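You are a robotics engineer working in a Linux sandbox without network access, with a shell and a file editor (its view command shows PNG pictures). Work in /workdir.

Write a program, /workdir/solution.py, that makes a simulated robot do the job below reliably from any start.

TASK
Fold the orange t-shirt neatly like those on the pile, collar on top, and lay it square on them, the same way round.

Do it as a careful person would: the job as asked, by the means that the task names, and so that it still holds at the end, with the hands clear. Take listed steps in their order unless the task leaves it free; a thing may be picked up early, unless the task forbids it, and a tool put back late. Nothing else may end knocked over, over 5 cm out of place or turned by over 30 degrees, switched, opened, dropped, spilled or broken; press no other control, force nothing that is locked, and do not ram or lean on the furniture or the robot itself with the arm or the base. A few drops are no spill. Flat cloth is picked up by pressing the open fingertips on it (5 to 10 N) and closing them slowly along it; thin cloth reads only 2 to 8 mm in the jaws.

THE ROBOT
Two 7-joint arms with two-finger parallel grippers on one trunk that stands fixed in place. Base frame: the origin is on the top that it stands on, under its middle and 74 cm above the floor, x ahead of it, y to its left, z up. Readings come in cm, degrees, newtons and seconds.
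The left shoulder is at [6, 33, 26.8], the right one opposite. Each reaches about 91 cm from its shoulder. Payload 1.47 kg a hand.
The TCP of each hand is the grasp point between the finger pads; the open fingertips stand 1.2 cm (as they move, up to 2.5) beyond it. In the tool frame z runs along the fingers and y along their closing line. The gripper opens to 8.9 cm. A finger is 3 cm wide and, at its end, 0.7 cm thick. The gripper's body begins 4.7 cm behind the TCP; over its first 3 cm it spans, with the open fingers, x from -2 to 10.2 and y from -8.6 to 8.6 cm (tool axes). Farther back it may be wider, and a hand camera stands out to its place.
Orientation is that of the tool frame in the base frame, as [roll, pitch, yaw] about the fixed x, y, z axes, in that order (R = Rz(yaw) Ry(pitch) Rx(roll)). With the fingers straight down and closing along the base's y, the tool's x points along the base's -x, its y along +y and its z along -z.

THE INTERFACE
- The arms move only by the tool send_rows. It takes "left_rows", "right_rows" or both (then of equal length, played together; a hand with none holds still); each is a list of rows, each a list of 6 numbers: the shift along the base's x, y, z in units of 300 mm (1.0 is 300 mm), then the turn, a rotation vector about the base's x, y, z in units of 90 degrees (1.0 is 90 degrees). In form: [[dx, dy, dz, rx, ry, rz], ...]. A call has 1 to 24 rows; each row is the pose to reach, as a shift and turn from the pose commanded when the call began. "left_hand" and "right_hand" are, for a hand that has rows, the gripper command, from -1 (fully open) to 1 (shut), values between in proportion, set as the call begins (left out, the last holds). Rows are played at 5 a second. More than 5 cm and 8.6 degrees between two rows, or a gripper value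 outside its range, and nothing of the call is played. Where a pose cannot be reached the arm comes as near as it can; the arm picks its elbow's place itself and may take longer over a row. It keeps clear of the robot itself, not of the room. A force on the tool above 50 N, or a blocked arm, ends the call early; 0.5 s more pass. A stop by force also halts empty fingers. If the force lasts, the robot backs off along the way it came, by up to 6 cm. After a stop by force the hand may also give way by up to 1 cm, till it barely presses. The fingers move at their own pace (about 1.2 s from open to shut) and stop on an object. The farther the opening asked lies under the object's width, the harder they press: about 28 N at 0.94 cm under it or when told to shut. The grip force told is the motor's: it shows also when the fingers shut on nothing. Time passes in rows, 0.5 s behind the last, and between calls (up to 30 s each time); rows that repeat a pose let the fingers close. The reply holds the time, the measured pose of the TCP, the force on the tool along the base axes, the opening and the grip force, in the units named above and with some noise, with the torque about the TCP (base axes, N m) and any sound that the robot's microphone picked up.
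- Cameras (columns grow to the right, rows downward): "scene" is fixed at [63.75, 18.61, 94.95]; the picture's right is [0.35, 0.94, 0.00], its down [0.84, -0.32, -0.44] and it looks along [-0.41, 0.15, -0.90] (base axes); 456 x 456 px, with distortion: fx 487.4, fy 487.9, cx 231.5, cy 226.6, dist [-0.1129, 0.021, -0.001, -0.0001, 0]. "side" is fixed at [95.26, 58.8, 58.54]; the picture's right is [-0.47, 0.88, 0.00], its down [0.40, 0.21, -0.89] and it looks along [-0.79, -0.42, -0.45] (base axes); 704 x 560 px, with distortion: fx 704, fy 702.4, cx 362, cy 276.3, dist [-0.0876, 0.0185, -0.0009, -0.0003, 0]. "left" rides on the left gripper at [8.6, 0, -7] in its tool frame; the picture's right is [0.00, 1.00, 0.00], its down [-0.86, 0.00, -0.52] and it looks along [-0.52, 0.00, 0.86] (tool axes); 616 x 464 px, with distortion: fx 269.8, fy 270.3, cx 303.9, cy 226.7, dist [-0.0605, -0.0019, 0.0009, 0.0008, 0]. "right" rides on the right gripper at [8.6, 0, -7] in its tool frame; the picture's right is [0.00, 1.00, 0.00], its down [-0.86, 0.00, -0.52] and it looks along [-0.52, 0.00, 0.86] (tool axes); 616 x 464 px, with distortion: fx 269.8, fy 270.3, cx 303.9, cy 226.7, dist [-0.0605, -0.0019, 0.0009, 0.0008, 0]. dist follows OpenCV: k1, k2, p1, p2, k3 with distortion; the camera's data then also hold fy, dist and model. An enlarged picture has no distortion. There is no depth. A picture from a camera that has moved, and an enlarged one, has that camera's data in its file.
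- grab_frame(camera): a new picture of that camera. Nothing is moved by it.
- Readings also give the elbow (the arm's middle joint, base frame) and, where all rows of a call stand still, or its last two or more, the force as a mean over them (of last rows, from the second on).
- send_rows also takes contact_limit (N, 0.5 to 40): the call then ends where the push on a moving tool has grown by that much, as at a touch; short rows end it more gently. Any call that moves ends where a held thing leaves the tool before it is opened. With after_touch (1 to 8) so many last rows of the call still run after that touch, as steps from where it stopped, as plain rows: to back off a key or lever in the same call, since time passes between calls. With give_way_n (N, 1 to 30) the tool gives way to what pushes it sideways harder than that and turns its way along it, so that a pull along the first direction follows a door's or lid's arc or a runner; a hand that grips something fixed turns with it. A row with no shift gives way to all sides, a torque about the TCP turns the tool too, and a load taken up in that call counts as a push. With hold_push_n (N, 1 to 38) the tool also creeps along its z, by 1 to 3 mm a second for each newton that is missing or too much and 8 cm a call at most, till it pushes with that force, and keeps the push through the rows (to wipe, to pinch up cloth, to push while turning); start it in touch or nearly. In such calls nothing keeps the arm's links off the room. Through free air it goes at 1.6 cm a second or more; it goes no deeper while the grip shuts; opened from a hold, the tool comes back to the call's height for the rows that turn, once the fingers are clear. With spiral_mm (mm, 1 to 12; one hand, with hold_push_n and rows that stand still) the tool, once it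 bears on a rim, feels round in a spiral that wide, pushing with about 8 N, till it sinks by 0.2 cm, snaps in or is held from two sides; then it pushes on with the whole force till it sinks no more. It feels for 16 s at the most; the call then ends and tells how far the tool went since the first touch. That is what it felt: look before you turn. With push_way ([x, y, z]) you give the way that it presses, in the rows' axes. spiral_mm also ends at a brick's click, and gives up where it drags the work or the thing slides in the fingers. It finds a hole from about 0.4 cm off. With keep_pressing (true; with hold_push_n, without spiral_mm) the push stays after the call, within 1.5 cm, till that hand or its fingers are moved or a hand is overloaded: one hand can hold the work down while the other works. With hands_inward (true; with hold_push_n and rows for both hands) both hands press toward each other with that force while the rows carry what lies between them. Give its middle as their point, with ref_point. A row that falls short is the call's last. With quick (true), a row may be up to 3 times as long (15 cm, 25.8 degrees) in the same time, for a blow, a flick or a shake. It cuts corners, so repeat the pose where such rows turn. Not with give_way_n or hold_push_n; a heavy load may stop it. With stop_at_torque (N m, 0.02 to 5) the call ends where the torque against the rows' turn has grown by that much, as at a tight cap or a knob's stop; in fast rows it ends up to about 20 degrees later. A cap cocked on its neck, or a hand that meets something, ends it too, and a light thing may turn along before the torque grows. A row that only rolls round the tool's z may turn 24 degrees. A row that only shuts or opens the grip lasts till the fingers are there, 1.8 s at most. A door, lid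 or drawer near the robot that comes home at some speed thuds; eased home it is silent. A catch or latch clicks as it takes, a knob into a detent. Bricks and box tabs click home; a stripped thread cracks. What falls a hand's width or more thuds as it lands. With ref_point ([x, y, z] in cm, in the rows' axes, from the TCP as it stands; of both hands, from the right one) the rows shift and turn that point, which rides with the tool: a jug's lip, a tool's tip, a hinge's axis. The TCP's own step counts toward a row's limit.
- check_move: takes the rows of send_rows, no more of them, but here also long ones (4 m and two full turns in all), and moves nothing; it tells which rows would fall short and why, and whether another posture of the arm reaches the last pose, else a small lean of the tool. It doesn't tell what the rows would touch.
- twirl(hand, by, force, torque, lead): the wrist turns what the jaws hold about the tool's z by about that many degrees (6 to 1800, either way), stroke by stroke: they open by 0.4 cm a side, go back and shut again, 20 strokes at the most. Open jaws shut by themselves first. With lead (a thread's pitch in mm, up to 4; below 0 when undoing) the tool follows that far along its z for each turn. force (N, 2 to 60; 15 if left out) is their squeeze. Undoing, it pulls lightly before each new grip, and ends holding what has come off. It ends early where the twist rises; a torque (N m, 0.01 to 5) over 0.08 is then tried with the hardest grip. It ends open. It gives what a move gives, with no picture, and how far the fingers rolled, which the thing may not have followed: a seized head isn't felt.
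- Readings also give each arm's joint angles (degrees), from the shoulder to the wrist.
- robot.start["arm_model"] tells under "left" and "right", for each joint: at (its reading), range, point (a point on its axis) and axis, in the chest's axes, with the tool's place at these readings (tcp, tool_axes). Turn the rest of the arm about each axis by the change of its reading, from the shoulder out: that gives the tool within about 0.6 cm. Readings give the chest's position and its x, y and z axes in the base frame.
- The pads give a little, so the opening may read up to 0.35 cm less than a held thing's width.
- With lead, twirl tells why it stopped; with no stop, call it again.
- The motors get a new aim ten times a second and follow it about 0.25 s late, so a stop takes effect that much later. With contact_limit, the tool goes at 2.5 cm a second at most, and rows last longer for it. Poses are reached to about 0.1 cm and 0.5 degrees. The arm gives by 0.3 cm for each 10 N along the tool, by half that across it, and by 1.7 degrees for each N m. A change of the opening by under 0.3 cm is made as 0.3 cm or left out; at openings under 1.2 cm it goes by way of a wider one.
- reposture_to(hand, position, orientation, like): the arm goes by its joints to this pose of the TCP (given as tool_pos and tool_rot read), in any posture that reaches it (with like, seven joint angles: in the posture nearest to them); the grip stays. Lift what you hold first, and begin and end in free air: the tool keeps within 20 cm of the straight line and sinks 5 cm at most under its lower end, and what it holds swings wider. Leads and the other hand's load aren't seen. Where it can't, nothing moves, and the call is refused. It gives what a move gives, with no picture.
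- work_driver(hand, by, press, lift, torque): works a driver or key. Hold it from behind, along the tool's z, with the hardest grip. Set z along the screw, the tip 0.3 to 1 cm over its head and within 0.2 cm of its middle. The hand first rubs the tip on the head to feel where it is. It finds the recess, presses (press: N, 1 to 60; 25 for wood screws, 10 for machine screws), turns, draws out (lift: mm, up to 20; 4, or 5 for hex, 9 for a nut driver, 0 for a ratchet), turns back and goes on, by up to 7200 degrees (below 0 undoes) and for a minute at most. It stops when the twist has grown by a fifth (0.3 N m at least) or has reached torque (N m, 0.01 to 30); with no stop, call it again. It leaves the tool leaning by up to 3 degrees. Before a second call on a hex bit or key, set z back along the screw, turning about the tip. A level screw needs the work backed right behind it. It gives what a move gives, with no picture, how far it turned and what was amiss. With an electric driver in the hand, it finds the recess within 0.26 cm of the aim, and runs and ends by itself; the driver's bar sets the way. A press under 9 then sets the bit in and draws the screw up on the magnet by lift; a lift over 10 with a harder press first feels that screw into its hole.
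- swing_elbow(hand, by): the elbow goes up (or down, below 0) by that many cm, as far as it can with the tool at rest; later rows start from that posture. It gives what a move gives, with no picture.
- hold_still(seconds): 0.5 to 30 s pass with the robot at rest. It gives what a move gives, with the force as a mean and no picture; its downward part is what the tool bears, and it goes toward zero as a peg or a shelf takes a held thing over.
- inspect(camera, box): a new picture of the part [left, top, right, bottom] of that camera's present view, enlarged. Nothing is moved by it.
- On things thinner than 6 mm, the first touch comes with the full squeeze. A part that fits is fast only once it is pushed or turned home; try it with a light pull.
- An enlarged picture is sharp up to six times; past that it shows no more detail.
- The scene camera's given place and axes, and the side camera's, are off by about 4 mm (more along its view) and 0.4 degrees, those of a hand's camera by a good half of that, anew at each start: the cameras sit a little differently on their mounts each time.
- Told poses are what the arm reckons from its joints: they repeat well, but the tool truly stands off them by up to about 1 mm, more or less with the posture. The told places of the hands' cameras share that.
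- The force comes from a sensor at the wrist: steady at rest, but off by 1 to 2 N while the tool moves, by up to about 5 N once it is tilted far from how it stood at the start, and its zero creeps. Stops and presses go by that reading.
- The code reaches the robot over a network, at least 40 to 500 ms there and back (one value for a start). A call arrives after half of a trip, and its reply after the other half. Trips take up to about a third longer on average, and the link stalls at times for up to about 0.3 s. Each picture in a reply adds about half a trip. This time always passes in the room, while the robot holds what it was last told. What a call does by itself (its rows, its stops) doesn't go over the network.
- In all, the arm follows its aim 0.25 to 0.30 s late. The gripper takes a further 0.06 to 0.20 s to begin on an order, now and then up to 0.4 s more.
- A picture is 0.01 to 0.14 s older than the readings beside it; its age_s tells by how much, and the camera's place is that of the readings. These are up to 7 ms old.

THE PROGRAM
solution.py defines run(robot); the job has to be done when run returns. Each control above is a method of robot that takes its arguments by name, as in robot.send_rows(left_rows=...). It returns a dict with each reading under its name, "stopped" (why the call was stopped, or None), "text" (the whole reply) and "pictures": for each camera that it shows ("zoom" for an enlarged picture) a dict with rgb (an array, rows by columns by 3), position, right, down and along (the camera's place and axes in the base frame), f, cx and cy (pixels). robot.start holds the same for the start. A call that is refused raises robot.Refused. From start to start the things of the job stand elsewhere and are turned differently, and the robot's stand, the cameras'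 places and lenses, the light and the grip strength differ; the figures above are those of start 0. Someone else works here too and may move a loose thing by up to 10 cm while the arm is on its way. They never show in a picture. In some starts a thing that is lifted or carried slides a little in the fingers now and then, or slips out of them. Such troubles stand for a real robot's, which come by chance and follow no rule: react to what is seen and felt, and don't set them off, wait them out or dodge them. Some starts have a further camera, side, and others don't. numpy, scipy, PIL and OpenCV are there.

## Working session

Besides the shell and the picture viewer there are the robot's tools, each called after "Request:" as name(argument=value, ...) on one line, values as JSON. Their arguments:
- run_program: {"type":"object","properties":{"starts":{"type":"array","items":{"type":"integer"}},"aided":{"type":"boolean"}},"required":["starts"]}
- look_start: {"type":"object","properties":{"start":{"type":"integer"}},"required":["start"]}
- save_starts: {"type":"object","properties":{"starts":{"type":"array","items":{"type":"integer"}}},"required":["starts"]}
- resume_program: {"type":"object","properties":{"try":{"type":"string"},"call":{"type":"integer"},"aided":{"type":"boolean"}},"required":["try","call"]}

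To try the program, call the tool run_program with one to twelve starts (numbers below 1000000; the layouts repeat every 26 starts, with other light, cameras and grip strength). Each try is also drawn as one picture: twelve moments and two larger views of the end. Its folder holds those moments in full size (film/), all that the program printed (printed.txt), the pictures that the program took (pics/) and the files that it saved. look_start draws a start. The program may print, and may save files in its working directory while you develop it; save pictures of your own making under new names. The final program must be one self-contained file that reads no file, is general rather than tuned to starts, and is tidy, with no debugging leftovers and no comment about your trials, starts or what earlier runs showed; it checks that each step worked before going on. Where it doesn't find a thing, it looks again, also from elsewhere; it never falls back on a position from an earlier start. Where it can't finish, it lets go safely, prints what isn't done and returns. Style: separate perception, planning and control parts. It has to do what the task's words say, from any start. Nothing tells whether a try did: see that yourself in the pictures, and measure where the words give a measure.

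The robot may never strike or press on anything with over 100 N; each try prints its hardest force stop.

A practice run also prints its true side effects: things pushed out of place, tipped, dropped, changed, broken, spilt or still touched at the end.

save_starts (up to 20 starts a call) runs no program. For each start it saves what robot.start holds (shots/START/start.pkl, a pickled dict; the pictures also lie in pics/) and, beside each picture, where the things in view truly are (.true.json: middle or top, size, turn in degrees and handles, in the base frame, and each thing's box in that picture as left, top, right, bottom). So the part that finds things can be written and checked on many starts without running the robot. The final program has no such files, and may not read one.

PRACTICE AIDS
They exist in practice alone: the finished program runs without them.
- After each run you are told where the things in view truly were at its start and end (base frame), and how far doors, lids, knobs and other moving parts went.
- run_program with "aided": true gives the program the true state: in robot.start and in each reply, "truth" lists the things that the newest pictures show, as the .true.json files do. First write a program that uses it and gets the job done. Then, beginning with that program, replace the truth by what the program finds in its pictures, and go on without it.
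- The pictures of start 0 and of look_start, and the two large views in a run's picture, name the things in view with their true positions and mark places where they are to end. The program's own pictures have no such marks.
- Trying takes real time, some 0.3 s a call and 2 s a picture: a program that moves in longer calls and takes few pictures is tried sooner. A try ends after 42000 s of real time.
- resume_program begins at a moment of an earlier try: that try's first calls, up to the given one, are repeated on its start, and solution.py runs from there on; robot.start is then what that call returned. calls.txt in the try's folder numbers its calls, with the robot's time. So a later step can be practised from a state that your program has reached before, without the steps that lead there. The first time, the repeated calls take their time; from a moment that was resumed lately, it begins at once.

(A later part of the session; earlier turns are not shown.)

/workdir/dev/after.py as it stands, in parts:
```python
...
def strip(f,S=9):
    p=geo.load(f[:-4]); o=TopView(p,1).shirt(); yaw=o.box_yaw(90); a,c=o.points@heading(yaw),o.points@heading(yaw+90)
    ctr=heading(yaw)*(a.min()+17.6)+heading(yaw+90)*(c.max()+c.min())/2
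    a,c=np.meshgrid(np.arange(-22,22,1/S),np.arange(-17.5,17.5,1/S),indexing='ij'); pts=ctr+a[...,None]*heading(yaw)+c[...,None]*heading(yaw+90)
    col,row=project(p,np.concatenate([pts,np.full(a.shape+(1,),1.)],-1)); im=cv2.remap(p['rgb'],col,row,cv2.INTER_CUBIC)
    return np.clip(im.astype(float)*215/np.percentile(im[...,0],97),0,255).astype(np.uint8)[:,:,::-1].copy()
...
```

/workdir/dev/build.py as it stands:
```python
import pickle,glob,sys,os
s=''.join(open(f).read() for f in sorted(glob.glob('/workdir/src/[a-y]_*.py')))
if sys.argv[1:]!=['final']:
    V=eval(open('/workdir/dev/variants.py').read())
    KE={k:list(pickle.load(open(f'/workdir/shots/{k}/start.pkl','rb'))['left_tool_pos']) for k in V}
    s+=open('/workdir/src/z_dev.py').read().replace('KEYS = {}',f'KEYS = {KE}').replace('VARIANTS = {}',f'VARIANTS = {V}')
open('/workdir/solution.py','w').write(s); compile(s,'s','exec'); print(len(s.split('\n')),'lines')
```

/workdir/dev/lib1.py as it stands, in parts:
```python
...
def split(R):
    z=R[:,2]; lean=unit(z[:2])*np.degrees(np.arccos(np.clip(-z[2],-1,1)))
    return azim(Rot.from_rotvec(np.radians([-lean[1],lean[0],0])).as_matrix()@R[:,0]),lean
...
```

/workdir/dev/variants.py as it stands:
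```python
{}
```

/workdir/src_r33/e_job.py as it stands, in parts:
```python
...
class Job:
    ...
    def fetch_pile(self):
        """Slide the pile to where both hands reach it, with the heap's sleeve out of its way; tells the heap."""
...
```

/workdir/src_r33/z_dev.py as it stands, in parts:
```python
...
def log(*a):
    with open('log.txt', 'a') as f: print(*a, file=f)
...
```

View /workdir/out/a.png

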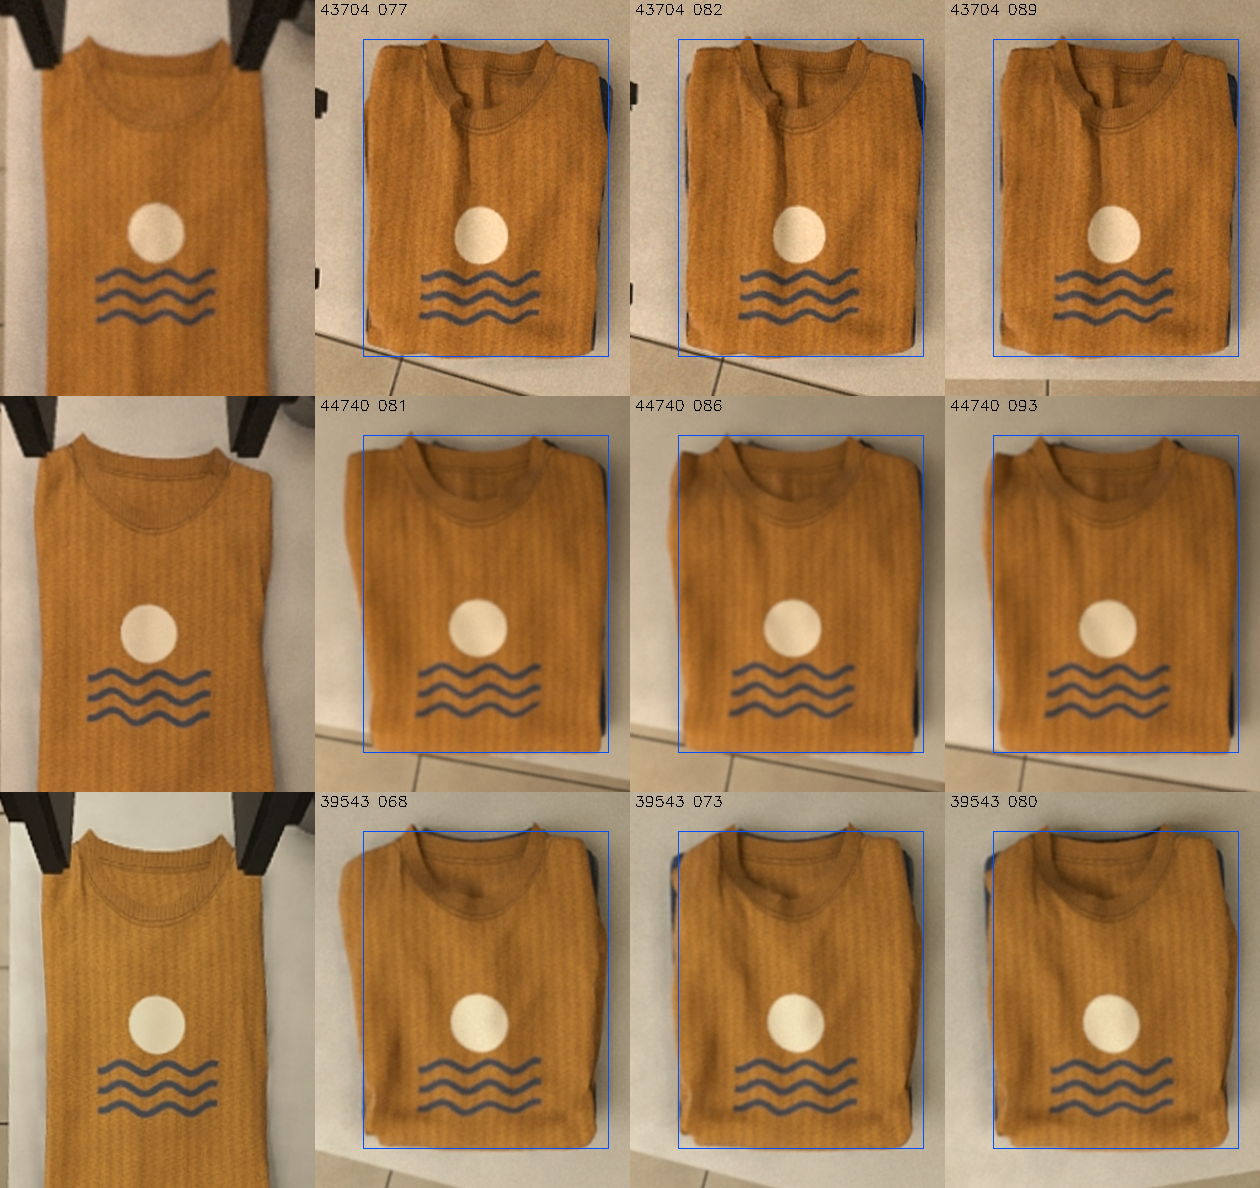

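```bash
cd /workdir; python3 dev/build.py; cat >> solution.py <<'E'

def _do(job):
    job.fetch_pile(); job.undone = []; job.home = None
Job.do = _do
E
cat > dev/open.py <<'E'
import sys,glob,re
for d in sorted(glob.glob(f'runs/{sys.argv[1]}_*')):
    L=open(d+'/log.txt').read(); k=int(d.split('start')[1])
    print(k,k%26,'calls',len(re.findall(r'^t=',L,re.M)),'feel',re.findall(r'feel \| l \S+ L\d+ F\S+,(\S+)\]',L),'plans',re.findall(r'plan_fetch (.*)',L),'fails',re.findall(r'(\w+ FAILED.*)',L),'stops',len(re.findall('stopped|refused',L)),re.findall(r'track_pile Pile (.*?) \d+\.\dx',L)[-1:],open(d+'/printed.txt').read().strip()[:80])
E
```

```text
1053 lines
```

Request:
run_program(starts=[42652,52002,52012,54602,54612,57202,57212,59802,59812,62402,62412,65012], aided=true)

```text
start 42652: the program ran to its end; ended at 16 s after 10 calls; force stops 0; side effects: ts pile was pushed out of place; picture: runs/035_start42652/film.png
truly, at the start (base frame, cm): orange t-shirt middle [20.7, 0.4, 2.8], its own corners (two of the hem, then the upper outer ends) [[30.4, 1.1, 0.1], [21.8, 8.8, 1.8], [35.5, -1.1, 0.1], [8.7, -9.6, 0.1]], the middle of its top edge [14.9, 15.4, 1.3], 18% lying open; folded t-shirt middle [43.8, 27.2, 2.9], turned 48.0 degrees; folded t-shirt middle [42.9, 28.7, 0.9], turned 46.0 degrees
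truly, at the end (base frame, cm): orange t-shirt middle [20.7, 0.4, 2.8], its own corners (two of the hem, then the upper outer ends) [[30.4, 1.1, 0.1], [21.8, 8.8, 1.8], [35.5, -1.1, 0.1], [8.7, -9.6, 0.1]], the middle of its top edge [14.9, 15.4, 1.3], 18% lying open
The shirt lies folded on the pile.

start 52002: the program ran to its end; ended at 15 s after 10 calls; force stops 0; side effects: ts pile was pushed out of place; picture: runs/035_start52002/film.png
truly, at the start (base frame, cm): orange t-shirt middle [18.7, 0.2, 2.8], its own corners (two of the hem, then the upper outer ends) [[28.4, 1.4, 0.1], [19.4, 8.7, 1.8], [33.6, -0.5, 0.1], [7.4, -10.4, 0.1]], the middle of its top edge [12.1, 14.8, 1.3], 18% lying open; folded t-shirt middle [40.6, 32.0, 2.9], turned 42.0 degrees; folded t-shirt middle [40.3, 34.0, 0.9], turned 40.0 degrees
truly, at the end (base frame, cm): orange t-shirt middle [18.7, 0.2, 2.8], its own corners (two of the hem, then the upper outer ends) [[28.4, 1.4, 0.1], [19.4, 8.7, 1.8], [33.6, -0.5, 0.1], [7.4, -10.4, 0.1]], the middle of its top edge [12.1, 14.8, 1.3], 18% lying open
The shirt lies folded on the pile.

start 52012: the program ran to its end; ended at 16 s after 11 calls; force stops 0; side effects: ts pile was pushed out of place; picture: runs/035_start52012/film.png
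truly, at the start (base frame, cm): orange t-shirt middle [20.7, 0.4, 2.8], its own corners (two of the hem, then the upper outer ends) [[30.4, 1.1, 0.1], [21.8, 8.8, 1.8], [35.5, -1.1, 0.1], [8.7, -9.6, 0.1]], the middle of its top edge [14.9, 15.4, 1.3], 18% lying open; folded t-shirt middle [43.8, 27.2, 2.9], turned 48.0 degrees; folded t-shirt middle [42.9, 28.7, 0.9], turned 46.0 degrees
truly, at the end (base frame, cm): orange t-shirt middle [20.7, 0.4, 2.8], its own corners (two of the hem, then the upper outer ends) [[30.4, 1.1, 0.1], [21.8, 8.8, 1.8], [35.5, -1.1, 0.1], [8.7, -9.6, 0.1]], the middle of its top edge [14.9, 15.4, 1.3], 18% lying open
The shirt lies folded on the pile.

start 54602: the program ran to its end; ended at 14 s after 11 calls; force stops 0; side effects: ts pile was pushed out of place; picture: runs/035_start54602/film.png
truly, at the start (base frame, cm): orange t-shirt middle [18.7, 0.2, 2.8], its own corners (two of the hem, then the upper outer ends) [[28.4, 1.4, 0.1], [19.4, 8.7, 1.8], [33.6, -0.5, 0.1], [7.4, -10.4, 0.1]], the middle of its top edge [12.1, 14.8, 1.3], 18% lying open; folded t-shirt middle [40.6, 32.0, 2.9], turned 42.0 degrees; folded t-shirt middle [40.3, 34.0, 0.9], turned 40.0 degrees
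truly, at the end (base frame, cm): orange t-shirt middle [18.7, 0.2, 2.8], its own corners (two of the hem, then the upper outer ends) [[28.4, 1.4, 0.1], [19.4, 8.7, 1.8], [33.6, -0.5, 0.1], [7.4, -10.4, 0.1]], the middle of its top edge [12.1, 14.8, 1.3], 18% lying open
The shirt lies folded on the pile.

start 54612: the program ran to its end; ended at 15 s after 10 calls; force stops 0; side effects: ts pile was pushed out of place; picture: runs/035_start54612/film.png
truly, at the start (base frame, cm): orange t-shirt middle [20.7, 0.4, 2.8], its own corners (two of the hem, then the upper outer ends) [[30.4, 1.1, 0.1], [21.8, 8.8, 1.8], [35.5, -1.1, 0.1], [8.7, -9.6, 0.1]], the middle of its top edge [14.9, 15.4, 1.3], 18% lying open; folded t-shirt middle [43.8, 27.2, 2.9], turned 48.0 degrees; folded t-shirt middle [42.9, 28.7, 0.9], turned 46.0 degrees
truly, at the end (base frame, cm): orange t-shirt middle [20.7, 0.4, 2.8], its own corners (two of the hem, then the upper outer ends) [[30.4, 1.1, 0.1], [21.8, 8.8, 1.8], [35.5, -1.1, 0.1], [8.7, -9.6, 0.1]], the middle of its top edge [14.9, 15.4, 1.3], 18% lying open
The shirt lies folded on the pile.

start 57202: the program ran to its end; ended at 16 s after 10 calls; force stops 0; side effects: ts pile was pushed out of place; picture: runs/035_start57202/film.png
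truly, at the start (base frame, cm): orange t-shirt middle [18.7, 0.2, 2.8], its own corners (two of the hem, then the upper outer ends) [[28.4, 1.4, 0.1], [19.4, 8.7, 1.8], [33.6, -0.5, 0.1], [7.4, -10.4, 0.1]], the middle of its top edge [12.1, 14.8, 1.3], 18% lying open; folded t-shirt middle [40.6, 32.0, 2.9], turned 42.0 degrees; folded t-shirt middle [40.3, 34.0, 0.9], turned 40.0 degrees
truly, at the end (base frame, cm): orange t-shirt middle [18.7, 0.2, 2.8], its own corners (two of the hem, then the upper outer ends) [[28.4, 1.4, 0.1], [19.4, 8.7, 1.8], [33.6, -0.5, 0.1], [7.4, -10.4, 0.1]], the middle of its top edge [12.1, 14.8, 1.3], 18% lying open
The shirt lies folded on the pile.

start 57212: the program ran to its end; ended at 14 s after 10 calls; force stops 0; side effects: ts pile was pushed out of place; picture: runs/035_start57212/film.png
truly, at the start (base frame, cm): orange t-shirt middle [20.7, 0.4, 2.8], its own corners (two of the hem, then the upper outer ends) [[30.4, 1.1, 0.1], [21.8, 8.8, 1.8], [35.5, -1.1, 0.1], [8.7, -9.6, 0.1]], the middle of its top edge [14.9, 15.4, 1.3], 18% lying open; folded t-shirt middle [43.8, 27.2, 2.9], turned 48.0 degrees; folded t-shirt middle [42.9, 28.7, 0.9], turned 46.0 degrees
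truly, at the end (base frame, cm): orange t-shirt middle [20.7, 0.4, 2.8], its own corners (two of the hem, then the upper outer ends) [[30.4, 1.1, 0.1], [21.8, 8.8, 1.8], [35.5, -1.1, 0.1], [8.7, -9.6, 0.1]], the middle of its top edge [14.9, 15.4, 1.3], 18% lying open
The shirt lies folded on the pile.

start 59802: the program ran to its end; ended at 14 s after 10 calls; force stops 0; side effects: ts pile was pushed out of place; picture: runs/035_start59802/film.png
truly, at the start (base frame, cm): orange t-shirt middle [18.7, 0.2, 2.8], its own corners (two of the hem, then the upper outer ends) [[28.4, 1.4, 0.1], [19.4, 8.7, 1.8], [33.6, -0.5, 0.1], [7.4, -10.4, 0.1]], the middle of its top edge [12.1, 14.8, 1.3], 18% lying open; folded t-shirt middle [40.6, 32.0, 2.9], turned 42.0 degrees; folded t-shirt middle [40.3, 34.0, 0.9], turned 40.0 degrees
truly, at the end (base frame, cm): orange t-shirt middle [18.7, 0.2, 2.8], its own corners (two of the hem, then the upper outer ends) [[28.4, 1.4, 0.1], [19.4, 8.7, 1.8], [33.6, -0.5, 0.1], [7.4, -10.4, 0.1]], the middle of its top edge [12.1, 14.8, 1.3], 18% lying open
The shirt lies folded on the pile.

start 59812: the program ran to its end; ended at 14 s after 10 calls; force stops 0; side effects: ts pile was pushed out of place; picture: runs/035_start59812/film.png
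truly, at the start (base frame, cm): orange t-shirt middle [20.7, 0.4, 2.8], its own corners (two of the hem, then the upper outer ends) [[30.4, 1.1, 0.1], [21.8, 8.8, 1.8], [35.5, -1.1, 0.1], [8.7, -9.6, 0.1]], the middle of its top edge [14.9, 15.4, 1.3], 18% lying open; folded t-shirt middle [43.8, 27.2, 2.9], turned 48.0 degrees; folded t-shirt middle [42.9, 28.7, 0.9], turned 46.0 degrees
truly, at the end (base frame, cm): orange t-shirt middle [20.7, 0.4, 2.8], its own corners (two of the hem, then the upper outer ends) [[30.4, 1.1, 0.1], [21.8, 8.8, 1.8], [35.5, -1.1, 0.1], [8.7, -9.6, 0.1]], the middle of its top edge [14.9, 15.4, 1.3], 18% lying open
The shirt lies folded on the pile.

start 62402: the program ran to its end; ended at 13 s after 10 calls; force stops 0; side effects: ts pile was pushed out of place; picture: runs/035_start62402/film.png
truly, at the start (base frame, cm): orange t-shirt middle [18.7, 0.2, 2.8], its own corners (two of the hem, then the upper outer ends) [[28.4, 1.4, 0.1], [19.4, 8.7, 1.8], [33.6, -0.5, 0.1], [7.4, -10.4, 0.1]], the middle of its top edge [12.1, 14.8, 1.3], 18% lying open; folded t-shirt middle [40.6, 32.0, 2.9], turned 42.0 degrees; folded t-shirt middle [40.3, 34.0, 0.9], turned 40.0 degrees
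truly, at the end (base frame, cm): orange t-shirt middle [18.7, 0.2, 2.8], its own corners (two of the hem, then the upper outer ends) [[28.4, 1.4, 0.1], [19.4, 8.7, 1.8], [33.6, -0.5, 0.1], [7.4, -10.4, 0.1]], the middle of its top edge [12.1, 14.8, 1.3], 18% lying open
The shirt lies folded on the pile.

start 62412: the program ran to its end; ended at 14 s after 10 calls; force stops 0; side effects: ts pile was pushed out of place; picture: runs/035_start62412/film.png
truly, at the start (base frame, cm): orange t-shirt middle [20.7, 0.4, 2.8], its own corners (two of the hem, then the upper outer ends) [[30.4, 1.1, 0.1], [21.8, 8.8, 1.8], [35.5, -1.1, 0.1], [8.7, -9.6, 0.1]], the middle of its top edge [14.9, 15.4, 1.3], 18% lying open; folded t-shirt middle [43.8, 27.2, 2.9], turned 48.0 degrees; folded t-shirt middle [42.9, 28.7, 0.9], turned 46.0 degrees
truly, at the end (base frame, cm): orange t-shirt middle [20.7, 0.4, 2.8], its own corners (two of the hem, then the upper outer ends) [[30.4, 1.1, 0.1], [21.8, 8.8, 1.8], [35.5, -1.1, 0.1], [8.7, -9.6, 0.1]], the middle of its top edge [14.9, 15.4, 1.3], 18% lying open
The shirt lies folded on the pile.

start 65012: the program ran to its end; ended at 17 s after 10 calls; force stops 0; side effects: ts pile was pushed out of place; picture: runs/035_start65012/film.png
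truly, at the start (base frame, cm): orange t-shirt middle [20.7, 0.4, 2.8], its own corners (two of the hem, then the upper outer ends) [[30.4, 1.1, 0.1], [21.8, 8.8, 1.8], [35.5, -1.1, 0.1], [8.7, -9.6, 0.1]], the middle of its top edge [14.9, 15.4, 1.3], 18% lying open; folded t-shirt middle [43.8, 27.2, 2.9], turned 48.0 degrees; folded t-shirt middle [42.9, 28.7, 0.9], turned 46.0 degrees
truly, at the end (base frame, cm): orange t-shirt middle [20.7, 0.4, 2.8], its own corners (two of the hem, then the upper outer ends) [[30.4, 1.1, 0.1], [21.8, 8.8, 1.8], [35.5, -1.1, 0.1], [8.7, -9.6, 0.1]], the middle of its top edge [14.9, 15.4, 1.3], 18% lying open
The shirt lies folded on the pile.
```

```bash
cd /workdir; python3 dev/open.py 034
```

```text
(no output)
```

```bash
cd /workdir && ls && python3 dev/build.py final && wc solution.py && awk 'length>120' solution.py | wc -l && python3 -c "import ast;ast.parse(open('solution.py').read())" && cp -r src src_r36 && cp solution.py dev/sol_r36_final.py && cat solution.py
```

```text
dev
out
pics
runs
shots
solution.py
src
src_r11
src_r15
src_r18
src_r23
src_r24
src_r26
src_r30
src_r33
start0
974 lines
  973  5737 48262 solution.py
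0
"""Fold the crumpled t-shirt and lay it square on the pile.

The shirt is spread by its two sleeve tips, hung from one of its side fold lines and laid down with a
reversal, which tucks both sides under. The strip is then lifted at its cross fold, laid on the pile and patted
square. The pile is slid within reach of both hands for this, and slid back afterward.

All places are in bench axes, in cm: u toward the bench's front edge, v along the bench, z up.
Azimuths are in degrees from u toward v.
"""
from contextlib import suppress
from dataclasses import dataclass, replace

import cv2
import numpy as np
from scipy.spatial.transform import Rotation

BENCH_AXES = Rotation.from_euler("z", -45, degrees=True).as_matrix()
HANDS = ("left", "right")


class Trouble(Exception):
    """A step did not work."""


class Stopped(Trouble):
    """A move ended before its last pose."""


def vec(*values):
    return np.array(values, float)


def unit(vector):
    return np.asarray(vector, float) / (np.linalg.norm(vector) + 1e-9)


def heading(degrees):
    return vec(np.cos(np.radians(degrees)), np.sin(np.radians(degrees)))


def azimuth(vector):
    return float(np.degrees(np.arctan2(vector[1], vector[0])))


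def left_of(direction):
    return vec(-direction[1], direction[0])


def wrap(degrees):
    return (degrees + 180) % 360 - 180


def at(point, z):
    return vec(point[0], point[1], z)


# ---------------------------------------------------------------------------------------------- perception

MAP_CORNER, MAP_SIZE, MAP_CELL = vec(-36, -20), vec(84, 135), 0.25
PILE_HEIGHT, PILE_EDGE_HEIGHT = 3.9, 3.0
SLEEVE_INSET = 3.4


@dataclass(frozen=True)
class Pile:
    """The pile's top shirt. Its yaw is the azimuth from the collar to the folded end."""
    centre: np.ndarray
    yaw: float
    width: float
    length: float

    def point(self, along, across):
        return self.centre + heading(self.yaw) * along + heading(self.yaw + 90) * across

    def local(self, points):
        offsets = np.asarray(points)[..., :2] - self.centre
        return offsets @ heading(self.yaw), offsets @ heading(self.yaw + 90)

    def clearance(self, point):
        """How far the point lies outside the pile."""
        along, across = self.local(point)
        return max(abs(along) - self.length / 2, abs(across) - self.width / 2)

    def surface(self, point):
        """Height of whatever cloth would lie on at this point."""
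        return PILE_HEIGHT * float(np.clip(1.5 - self.clearance(point), 0, 1))

    def under_fingers(self, point, yaw, opening):
        """The highest such surface under the fingertips of an open hand."""
        return max(self.surface(point + x * heading(yaw) + y * heading(yaw + 90))
                   for x in (-1.2, 1.2) for y in (-opening / 2, opening / 2))


@dataclass(frozen=True)
class Heap:
    """The crumpled shirt, with the tip of a loose sleeve and the azimuth in which that tip lies farthest out."""
    middle: np.ndarray
    tip: np.ndarray
    side: float


@dataclass(frozen=True)
class Grip:
    """A place to pinch, and the azimuth of the ridge that the fingers are to raise there."""
    point: np.ndarray
    ridge: float


@dataclass(frozen=True)
class Line:
    point: np.ndarray
    direction: np.ndarray
    scatter: float

    @staticmethod
    def through(points):
        """Robust fit, directed from the first point to the last."""
        fit = cv2.fitLine(points.astype(np.float32), cv2.DIST_HUBER, 0.3, 0.01, 0.01).ravel().astype(float)
        direction = fit[:2] * (1 if fit[:2] @ (points[-1] - points[0]) >= 0 else -1)
        return Line(fit[2:], direction, float(np.std((points - fit[2:]) @ left_of(direction))))

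    def nearest(self, point):
        return self.point + self.direction * ((point - self.point) @ self.direction)


def project(picture, points):
    """Pixel positions of points; those out of view fall outside the picture."""
    rays = points @ BENCH_AXES.T - np.asarray(picture["position"])
    depth = np.maximum(rays @ np.asarray(picture["along"]), 1e-3)
    x, y = rays @ np.asarray(picture["right"]) / depth, rays @ np.asarray(picture["down"]) / depth
    radius2 = x * x + y * y
    k1, k2, p1, p2, k3 = picture["dist"]
    gain = 1 + radius2 * (k1 + radius2 * (k2 + radius2 * k3))
    column = picture["f"] * (x * gain + 2 * p1 * x * y + p2 * (radius2 + 2 * x * x)) + picture["cx"]
    row = picture["fy"] * (y * gain + 2 * p2 * x * y + p1 * (radius2 + 2 * y * y)) + picture["cy"]
    return [np.where(radius2 < 3, value, -99).astype(np.float32) for value in (column, row)]


class TopView:
    """A picture mapped onto a level plane, its cells sorted by their colour relative to the bench's."""

    def __init__(self, picture, z):
        u, v = np.meshgrid(*[np.arange(0, size, MAP_CELL) + corner for size, corner in zip(MAP_SIZE, MAP_CORNER)],
                           indexing="ij")
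        column, row = project(picture, np.stack([u, v, np.full_like(u, z)], -1))
        rows, columns = picture["rgb"].shape[:2]
        seen = (column > 1) & (column < columns - 2) & (row > 1) & (row < rows - 2)
        if seen.mean() < 0.05:
            raise Trouble("the bench is not in view")
        smooth = cv2.GaussianBlur(picture["rgb"].astype(np.float32), (0, 0), 0.8)
        colours = cv2.remap(smooth, column, row, cv2.INTER_LINEAR) + 1
        brightest = seen & (colours[..., 1] >= np.percentile(colours[seen, 1], 90))
        red, green, blue = cv2.split(colours / np.median(colours[brightest], 0))
        warmth = np.log(red / blue)
        self.orange = seen & (warmth > 0.55) & (red > 1.15 * green) & (red > 0.135)
        self.blue = seen & (warmth < -0.3) & (blue > 0.16)
        self.bare = seen & ~self.orange & ~self.blue & (green > 0.33)

    def shirt(self):
        return Outline.of(self.orange, self.bare | self.blue, "orange shirt")

    def pile(self):
        return Outline.of(self.blue, self.bare, "pile")


@dataclass(frozen=True)
class Outline:
    """A counter-clockwise contour with a point every MAP_CELL; `real` marks where nothing hides the edge."""
    points: np.ndarray
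    real: np.ndarray

    @staticmethod
    def of(mask, background, name):
        square = np.ones((3, 3), np.uint8)
        mask = cv2.dilate(cv2.erode(mask.astype(np.uint8), square), square, iterations=2)
        contours = cv2.findContours(mask, cv2.RETR_EXTERNAL, cv2.CHAIN_APPROX_NONE)[0]
        largest = max(contours, key=cv2.contourArea, default=None)
        if largest is None or cv2.contourArea(largest) * MAP_CELL ** 2 < 60:
            raise Trouble(f"the {name} is not in view")
        cells = largest[:, 0, ::-1].astype(np.float32)
        if cv2.contourArea(cells, oriented=True) < 0:
            cells = cells[::-1]
        cells = np.mean([np.roll(cells, shift, 0) for shift in (-1, 0, 1)], 0)
        arc = np.r_[0, np.cumsum(np.linalg.norm(np.diff(cells, axis=0), axis=1))]
        cells = np.stack([np.interp(np.arange(0, arc[-1]), arc, cells[:, k]) for k in (0, 1)], 1)
        beside_background = cv2.dilate(background.astype(np.uint8), np.ones((7, 7), np.uint8))
        return Outline(cells * MAP_CELL + MAP_CORNER, beside_background[tuple(np.round(cells).astype(int).T)] > 0)

    def area(self):
        return cv2.contourArea(self.points.astype(np.float32))

    def extreme(self, direction, among=True):
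        """Index of the point that lies farthest that way."""
        if not (self.real & among).any():
            raise Trouble("a corner of the shirt is hidden")
        return int(np.argmax(np.where(self.real & among, self.points @ direction, -np.inf)))

    def edge(self, index, start, stop):
        """Line through the stretch from `start` to `stop` cm past the index (before it, if negative)."""
        steps = np.linspace(start, stop, int(abs(stop - start) / MAP_CELL)) / MAP_CELL
        indices = (index + np.round(steps).astype(int)) % len(self.points)
        if self.real[indices].mean() < 0.7:
            raise Trouble("an edge of the shirt is hidden")
        return Line.through(self.points[indices[self.real[indices]]])

    def box_yaw(self, near):
        """Azimuth of that side of the tightest box which runs nearest to `near`."""
        angle = cv2.minAreaRect(self.points.astype(np.float32))[2]
        return near + (angle - near + 45) % 90 - 45


def find_pile(picture):
    """The pile, from a picture that shows all of it."""
    outline = TopView(picture, PILE_EDGE_HEIGHT).pile()
    (u, v), sizes, angle = cv2.minAreaRect(outline.points.astype(np.float32))
    pile = Pile(vec(u, v), angle + (0 if sizes[0] > sizes[1] else 90), min(sizes), max(sizes))
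    if outline.real.mean() < 0.85 or outline.area() < 0.85 * pile.width * pile.length or pile.width < 20:
        raise Trouble("the pile is not wholly in view")
    along, across = pile.local(outline.points)
    corners = np.abs(across) > pile.width / 2 - 3
    collar_ahead = along[corners].max() < -along[corners].min()
    return fit_pile(outline, replace(pile, yaw=wrap(pile.yaw + 180 * collar_ahead)), resize=True)


def track_pile(picture, pile):
    """The pile's present place, from a picture in which it may be partly hidden."""
    outline = TopView(picture, PILE_EDGE_HEIGHT).pile()
    guess = replace(pile, yaw=outline.box_yaw(pile.yaw))
    along, across = guess.local(outline.points)
    return fit_pile(outline, replace(guess, centre=guess.point(along.max() - pile.length / 2,
                                                               across.min() + pile.width / 2)))


def fit_pile(outline, pile, resize=False):
    """Refine the pile by its two long sides and its folded end."""
    points = outline.points[outline.real]
    for band in (2.5, 1.5, 1.0):
        along, across = pile.local(points)
        sides = [(np.abs(across - sign * pile.width / 2) < band) & (np.abs(along) < pile.length / 2 - 4)
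                 for sign in (-1, 1)]
        end = (np.abs(along - pile.length / 2) < band) & (np.abs(across) < pile.width / 2 - 2)
        sides = {sign: side for sign, side in zip((-1, 1), sides) if side.sum() * MAP_CELL > 10}
        if end.sum() * MAP_CELL < 8 or len(sides) < 1 + resize:
            raise Trouble("too little of the pile's edges shows")
        slopes = [np.polyfit(along[side], across[side], 1)[0] for side in sides.values()]
        slopes += [-np.polyfit(across[end], along[end], 1)[0]]
        weights = [side.sum() ** 2 for side in sides.values()] + [2 * end.sum() ** 2]
        pile = replace(pile, yaw=pile.yaw + np.degrees(np.average(slopes, weights=weights)))
        along, across = pile.local(points)
        if resize:
            pile = replace(pile, width=np.median(across[sides[1]]) - np.median(across[sides[-1]]),
                           length=np.median(along[end]) - along.min())
        sideways = np.mean([np.median(across[side]) - sign * pile.width / 2 for sign, side in sides.items()])
        pile = replace(pile, centre=pile.point(np.median(along[end]) - pile.length / 2, sideways))
    return pile


def find_heap(picture):
    """The heap. Its loose sleeve is the lobe that stands out from its longest chord."""
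    outline = TopView(picture, 1.5).shirt()
    if outline.real.mean() < 0.8:
        raise Trouble("the heap is not wholly in view")
    points = outline.points
    distances = np.linalg.norm(points[:, None] - points[None], axis=2)
    first, second = points[list(np.unravel_index(distances.argmax(), distances.shape))]
    heights = (points - first) @ left_of(unit(second - first))
    side = wrap(azimuth(second - first) + (90 if heights.max() > -heights.min() else -90) - 15)
    return Heap(points.mean(0), points[outline.extreme(heading(side))], side)


def find_loose_sleeve(picture, side):
    """A grip on the top edge of the sleeve whose tip lies farthest out on that side."""
    outline = TopView(picture, 1.5).shirt()
    corner = outline.extreme(heading(side))
    top = outline.edge(corner, -1.5, -9)
    point = top.nearest(outline.points[corner]) + SLEEVE_INSET * top.direction - 0.2 * left_of(top.direction)
    return Grip(point, azimuth(-top.direction) + 5)


def find_trailing_sleeve(picture):
    """A grip on the top edge of the sleeve that stays on the bench while the other one is held up."""
    outline = TopView(picture, 0.5).shirt()
    corner = outline.extreme(heading(-135))
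    cuff, top = outline.edge(corner, 1.5, 11), outline.edge(corner, -1.5, -8)
    angle = wrap(azimuth(top.direction) - azimuth(cuff.direction))
    if not 55 < angle < 130 or max(cuff.scatter, top.scatter) > 0.7:
        raise Trouble("no cuff lies at the shirt's near end")
    point = top.nearest(outline.points[corner]) + 5.3 * top.direction - 0.9 * left_of(top.direction)
    return Grip(point, azimuth(top.direction) - 8)


def find_hem(picture, inset):
    """A grip on the hem, `inset` from its corner nearest the bench's front edge."""
    outline = TopView(picture, 0.5).shirt()
    corner = outline.extreme(heading(-30))
    hem = outline.edge(corner, 2, 18)
    if abs(wrap(azimuth(hem.direction) - 105)) > 35 or hem.scatter > 0.8:
        raise Trouble("the hem does not lie straight")
    point = hem.nearest(outline.points[corner]) + inset * hem.direction + 2.3 * left_of(hem.direction)
    return Grip(point, azimuth(hem.direction) - 90)


def find_shoulder(picture, outset, cuff):
    """A grip on the shoulder seam, `outset` from the collar, which is sought a sleeve's length behind the cuff."""
    outline = TopView(picture, 0.5).shirt()
    corner = outline.extreme(heading(-115), among=np.abs(cuff[0] - outline.points[:, 0] - 28) < 3.5)
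    seam = min((outline.edge(corner, start, start + 10) for start in (3, 6)), key=lambda line: line.scatter)
    if abs(azimuth(seam.direction)) > 35 or seam.scatter > 0.6:
        raise Trouble("the shoulder does not lie straight")
    point = seam.nearest(outline.points[corner]) + outset * seam.direction + 2.1 * left_of(seam.direction)
    return Grip(point, azimuth(seam.direction) + 77)


@dataclass(frozen=True)
class CrossFold:
    """Where the strip, the shirt with both sides tucked under, is to be folded across."""
    middle: np.ndarray
    yaw: float
    width: float


def find_cross_fold(picture, distance):
    """The cross fold at that distance from the collar; its yaw is the azimuth from the collar to the hem."""
    outline = TopView(picture, 1.0).shirt()
    points, yaw = outline.points[outline.real], outline.box_yaw(90)
    for _ in range(2):
        along, across = points @ heading(yaw), points @ heading(yaw + 90)
        body = np.abs(along - along.min() - 28) < 18
        halves = across < across.mean(), across > across.mean()
        if min((body & half).sum() for half in halves) * MAP_CELL < 20:
            raise Trouble("the strip is not wholly in view")
        axis = yaw
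        yaw += np.degrees(np.mean([np.polyfit(along[body & half], across[body & half], 1)[0] for half in halves]))
< truncated lines 354-730 >
... the other views while it fails."""
        for view in views:
            with suppress(Trouble):
                return finder(self.hands.look(hand))
            self.hands.move(({hand: view}, 10))
        return finder(self.hands.look(hand))

    def find_nearby(self, hand, finder):
        """The same, with other views a little beside and above the present one."""
        aim = self.hands.aim[hand]
        return self.find(hand, finder, [shifted(aim, 3, -3, 4), shifted(aim, 2, 3, -3)])

    def survey(self, finder, v):
        """Apply a finder to a view from high above the bench, then to views from around that place along it."""
        self.hands.move(({"left": self.left.view(vec(11, 60), 58, 8), "right": self.right.pose(PARKED, 36, 100)}, 12))
        return self.find("left", finder, [self.left.view(vec(u, v + offset), 55, 8)
                                          for u, offset in ((20, 0), (21, 8), (19, -5))])

    def pinch(self, hand, grip, opening, thickness=0.2):
        """Pinch the shirt; tells whether the hand holds it."""
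        arm = self.hands.arms[hand]
        yaw = arm.grip_yaw(grip)
        height = self.pile.under_fingers(grip.point, yaw, opening) + thickness
        self.hands.pinch(hand, arm.touching(grip.point, height, yaw, opening), opening)
        return self.hands.holds(hand)

    def take(self, hand, finder, least=0.0):
        """Find a grip and pinch it, if possible `least` thick; tells the yaw that points its ridge along the bench."""
        view = self.hands.aim[hand]
        for opening, wanted in ((5, least), (6, least), (7, 0)):
            grip = self.find_nearby(hand, finder)
            if self.pinch(hand, grip, opening) and self.hands.opening(hand) >= wanted:
                return 90 + wrap(self.hands.aim[hand][3] - grip.ridge)
            self.hands.release([hand], ({hand: view}, 10))
        raise Trouble("the cloth could not be pinched")

    # The pile

    def push_pile(self, distance, turn):
        """Push one of the pile's long sides with the left hand's open fingers, if they get down beside it."""
        hands, side, pile = self.hands, -np.sign(distance), self.pile
        along = float(np.clip(300 * np.radians(turn) / distance, -9.5, 9.5))

        def beside(moved, gap, z):
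            point = moved.point(along, side * (moved.width / 2 + FINGER_WIDTH / 2 + gap))
            pose = self.left.touching(point, z, moved.yaw + 90, OPEN, 16 if side < 0 else 0)
            return {"left": self.left.kept_above(pose, z, OPEN)}

        for gap, height in PUSH_PLACES:
            hands.move((beside(pile, gap, 14), 12), (beside(pile, gap, PILE_HEIGHT + 1), 5), openings={"left": OPEN})
            if not hands.feel(beside(pile, gap, height)):
                arc = [pushed(pile, distance * share, turn * share) for share in (0, 0.25, 0.5, 0.75, 1)]
                self.pile = arc[-1]
                hands.move(*[(beside(moved, 0, height), 2.2) for moved in arc], (beside(self.pile, gap, height), 3))
                break
        hands.move((beside(self.pile, gap, 14), 8))

    def fetch_pile(self):
        """Slide the pile to where both hands reach it, with the heap's sleeve out of its way; tells the heap."""
        self.pile = self.home = self.survey(find_pile, 70)
        heap = self.survey(find_heap, 30)
        for _ in range(4):
            if well_placed(self.pile, self.right, slack=1.7):
                return heap
            push = plan_fetch(self.pile, self.right)
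            if pushed(self.pile, *push).clearance(heap.tip) < 1.5:
                heap = self.lay_sleeve_aside(heap)
            self.push_pile(*push)
            self.pile = self.survey(lambda picture: track_pile(picture, self.pile), 62)
        raise Trouble("the pile could not be brought within reach")

    def return_pile(self, fit):
        """Slide the pile back to where it was, following it by the shirt that covers it with this fit."""
        for _ in range(4):
            distance, turn = plan_return(self.pile, self.home)
            if abs(distance) < 2.5:
                return
            self.push_pile(distance, turn)
            collar, fold, near, far = self.look_at_fit().overhangs - fit.overhangs
            self.pile = replace(self.pile, centre=self.pile.point((fold - collar) / 2, (far - near) / 2))
        raise Trouble("the pile does not slide back")

    def look_at_fit(self):
        self.hands.move(({"left": self.left.view(self.pile.centre, 50, self.pile.yaw + 90, 14),
                          "right": self.right.pose(PARKED, 36, 100)}, 12))
        return self.find_nearby("left", lambda picture: find_fit(picture, self.pile))

    def pat_bulge(self, fit):
        """Pat the near side's bulge in with the left hand's fingers, a little too far since cloth springs back."""
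        opening, outside, inside = 4.5, fit.side - fit.bulge - 1.5, fit.side + 1.3

        def beside(station, across, z=PILE_HEIGHT + 0.2):
            point = self.pile.point(station, across - FINGER_WIDTH / 2)
            return {"left": self.left.touching(point, z, self.pile.yaw + 90, opening)}

        def pat(station):
            return (beside(station, outside), 5), (beside(station, inside), 1.2), 2, (beside(station, outside), 2)

        first, second = np.clip(fit.station, -8, 8) + vec(3.5, -3.5)
        self.hands.move((beside(first, outside, 14), 12), *pat(first), *pat(second), (beside(second, outside, 14), 8),
                        openings={"left": opening})

    def square_up(self):
        """Check how the folded shirt lies and pat in what sticks out; tells its fit."""
        fit = self.look_at_fit()
        for _ in range(2):
            if fit.bulge > 0.85 * MOST_BULGE:
                self.pat_bulge(fit)
                fit = self.look_at_fit()
        worst = np.abs(fit.overhangs).max()
        self.undone = [f"the shirt is {worst:.1f} cm off an edge of the pile"] if worst > MOST_OVERHANG else []
        if fit.bulge > MOST_BULGE:
            self.undone.append(f"a side of the shirt bulges by {fit.bulge:.1f} cm")
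        return fit

    # Spreading and folding

    def take_loose_sleeve(self, heap):
        """Pinch the heap's loose sleeve with the left hand, after a second look from close by; tells the heap."""
        def finder(picture):
            return find_loose_sleeve(picture, heap.side)

        for opening in (6, 6, 7, 7):
            sighted = self.survey(finder, 30)
            self.hands.move(({"left": self.left.pose(sighted.point, 25, sighted.ridge)}, 12))
            grip = self.find_nearby("left", finder)
            if np.linalg.norm(grip.point - sighted.point) < 2.5 and self.pinch("left", grip, opening, 0.45):
                return replace(heap, middle=heap.middle + grip.point + SLEEVE_INSET * heading(grip.ridge) - heap.tip)
            self.hands.release(["left"])
        raise Trouble("the sleeve could not be pinched")

    def lay_sleeve_aside(self, heap):
        """Draw the loose sleeve out toward the bench's front edge and leave it there."""
        heap = self.take_loose_sleeve(heap)
        place = heap.middle + 23 * heading(-7)
        self.hands.move(({"left": self.left.pose(place, 6, -10)}, 3), ({"left": self.left.pose(place, 3.5, -10)}, 3))
        self.hands.release(["left"], (self.hands.raised(["left"], 18), 10))
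        return Heap(heap.middle, place + SLEEVE_INSET * heading(-10), -40)

    def lift_sleeve(self, aloft):
        """Hoist the held sleeve well away from the pile, so that the shirt cannot catch on it, and then to `aloft`."""
        hands, start = self.hands, self.hands.aim["left"]
        along, across = self.pile.local(start)
        away = self.pile.point(along, min(across, -self.pile.width / 2 - 16))
        hands.move((hands.raised(["left"], 8), 7), ({"left": self.left.pose(away, 22, start[3])}, 7),
                   ({"left": self.left.pose(away, 43, start[3])}, 7), ({"left": self.left.pose(aloft, 52, 70)}, 7))

    def take_sleeves(self, heap):
        """Lift one sleeve with the left hand, then take the other, which trails, with the right."""
        hands, middle = self.hands, self.take_loose_sleeve(heap).middle
        self.lift_sleeve(vec(min(middle[0] + 15, 26), middle[1] + 23))
        hands.move(({"right": self.right.view(vec(max(middle[0] + 2, 9), middle[1] - 4), 42, 100)}, 12))
        return self.take("right", find_trailing_sleeve)

    def spread_hem(self, sleeve_yaw):
        """Hang the shirt from its sleeves, lay it down hem first, and move the left hand to the hem."""
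        hands = self.hands

        def both(back, z):
            near = vec(32, 21) - back * heading(15)
            return {"left": self.left.pose(near + SLEEVE_TO_SLEEVE * heading(105), z, 105),
                    "right": self.right.pose(near, z, sleeve_yaw + 15, (min(0, 12 - back), 0))}

        hands.move((hands.raised(["right"], 20), 7), (both(0, 60), 7), 4, (both(4, 55), 4), (both(26, 36), 5),
                   (both(29, 14), 5))
        hands.release(["left"], ({"left": self.left.view(vec(24, 38), 40, 0)}, 12), opening=6.0)
        return self.take("left", lambda picture: find_hem(picture, HEM_INSET), least=TWO_LAYERS)

    def spread_shoulder(self, hem_yaw, sleeve_yaw):
        """Hang the shirt from hem and sleeve, lay it down, and move the right hand to the shoulder."""
        hands, cuff = self.hands, vec(35, 15)

        def both(u, z, slack=0.0):
            return {"left": self.left.pose(vec(u, cuff[1] + SLEEVE_TO_HEM - slack), z + 3, hem_yaw),
                    "right": self.right.pose(vec(u, cuff[1]), z, sleeve_yaw + 85, (min(0, u - 18) * 1.3, 0))}

        clear = {"left": shifted(hands.aim["left"], -3, 6, 17),
                 "right": self.right.pose(vec(8, 13), 30, sleeve_yaw + 25)}
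        hands.move((clear, 7), (both(12, 58, slack=3.2), 7), (both(12, 58), 2), 4, (both(5, 40), 6),
                   (both(9, 27), 4.5), (both(cuff[0], 4), 4))
        hands.release(["right"], ({"right": self.right.view(vec(17, 22), 38, 100)}, 12))
        self.take("right", lambda picture: find_shoulder(picture, SHOULDER_OUTSET, cuff))

    def tuck_sides(self):
        """Hang the shirt from one side fold; lower it backward, then forward, so that both sides lie under."""
        hands, reversal = self.hands, self.pile.width + 1.25
        rise = 0.45 * self.pile.surface(vec(15, 70))

        def both(u, z, taper=0.0, slack=0.0):
            lean, shoulder = min(0, u - 26) * 1.3, vec(u, 9.5)
            hem = shoulder + vec(-taper, SHOULDER_TO_HEM - slack)
            return {"left": self.left.pose(hem, max(z + rise, self.pile.under_fingers(hem, 90, 4.5) + 3.2), 90),
                    "right": self.right.pose(shoulder + vec(lean / 60, 0), z, 90, (lean, 0))}

        hands.move((hands.raised(HANDS, 12), 4), (both(22, 28, slack=2.3), 6), (both(26, 56.5), 7), 5,
                   (both(24, reversal + 19.5), 4), (both(4.5, reversal), 4))
        hands.move((both(19.5, reversal - 15, taper=0.5), 4), (both(reversal + 2, 3.3, taper=1.0), 3.5))
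        hands.release(HANDS, ({"left": self.left.view(vec(20, 54), 50, 90),
                               "right": self.right.view(vec(20, 27), 48, 90)}, 12), opening=4.5)

    def take_strip(self):
        """Pinch all layers of the strip near both ends of its cross fold; tells that fold."""
        hands = self.hands
        fold = self.find_nearby("right", lambda picture: find_cross_fold(picture, self.pile.length + 0.2))
        if abs(fold.width - self.pile.width) > 6:
            raise Trouble("the sides are not tucked under")
        yaw, reach = fold.yaw + 90 + PINCH_YAW_TRIM, fold.width / 2 - STRIP_INSET

        def touching(hand, across, lean):
            point = fold.middle + (across + lean / 25) * heading(yaw)
            return hands.arms[hand].touching(point, self.pile.under_fingers(point, yaw, OPEN) + 0.45, yaw, OPEN, lean)

        poses = {"left": touching("left", reach, 0), "right": touching("right", -reach, STRIP_LEAN)}
        approach = [({"left": shifted(poses["left"], 0, 8, 22), "right": shifted(poses["right"], 0, -8, 22)}, 12)]
        for least in (FOUR_LAYERS, 0.85 * FOUR_LAYERS, TWO_LAYERS):
            hands.pinch_layers(poses, approach)
            poses, approach = {hand: pose for hand, pose in poses.items() if hands.opening(hand) < least}, ()
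            if not poses:
                return fold
            hands.move(3, openings=dict.fromkeys(poses, OPEN))
        raise Trouble("the strip could not be pinched")

    def lay_on_pile(self, fold):
        """Lift the strip till it hangs double, and lower it onto the pile collar first."""
        hands, along = self.hands, heading(fold.yaw)
        left, right = (hands.aim[hand][:2] for hand in HANDS)
        middle, span = (left + right) / 2, np.linalg.norm(left - right) + STRIP_STRETCH
        shift = (middle - fold.middle) @ left_of(along) + LAYING_SIDE_TRIM

        def both(point, z, yaw):
            across = heading(yaw + 90)
            return {"left": self.left.pose(point + across * span / 2, z, yaw + 90),
                    "right": self.right.pose(point - across * span / 2, z, yaw + 90, STRIP_LEAN * across)}

        def over(station, height, pitch=0.0):
            poses = both(self.pile.point(station, shift), PILE_HEIGHT + height, self.pile.yaw + LAYING_YAW_TRIM)
            return {hand: hands.arms[hand].tipped(poses[hand], -pitch * heading(self.pile.yaw)) for hand in HANDS}

        drop = self.pile.length + 0.2 - OPEN / 2 + fingertip_reach(0)
        start, end = -self.pile.length / 2 - 0.6, self.pile.length / 2 - 2.4
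        high, turn = PILE_HEIGHT + drop + 2.5, self.pile.yaw - fold.yaw
        hands.move((both(middle - 4 * along, 15, fold.yaw), 4), (both(middle - 6 * along, 30, fold.yaw), 4),
                   (both(middle - 5 * along, high, fold.yaw), 4), 2)
        hands.move((both(vec(17, 47), high, fold.yaw + 0.25 * turn), 4),
                   (both(self.pile.point(start + 11, -4), high, fold.yaw + 0.75 * turn), 5),
                   (over(start, drop + 2.5), 3.5), 3)
        with suppress(Trouble):
            self.pile = track_pile(hands.look("left"), self.pile)
        hands.move((over(start, drop + 2.5), 3), (over(start + 1, drop - 1), 2.5),
                   (over(start + drop - 19.5, 19, LAYING_PITCH / 3), 3.5), (over(end - 5, 8, LAYING_PITCH), 3.5),
                   (over(end, 4.5, LAYING_PITCH), 2.5))
        hands.release(HANDS, ({"right": shifted(hands.aim["right"], 0, -25, 22)}, 12), opening=4.0)


def run(robot):
    job = Job(robot)
    try:
        job.do()
    except Trouble as trouble:
        job.let_go()
        job.undone.append(str(trouble))
    if job.home and np.linalg.norm(job.pile.centre - job.home.centre) > 5:
        job.undone.append("the pile is not back in its place")
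    print("Not done: " + "; ".join(job.undone) if job.undone else "The shirt lies folded on the pile.")
```

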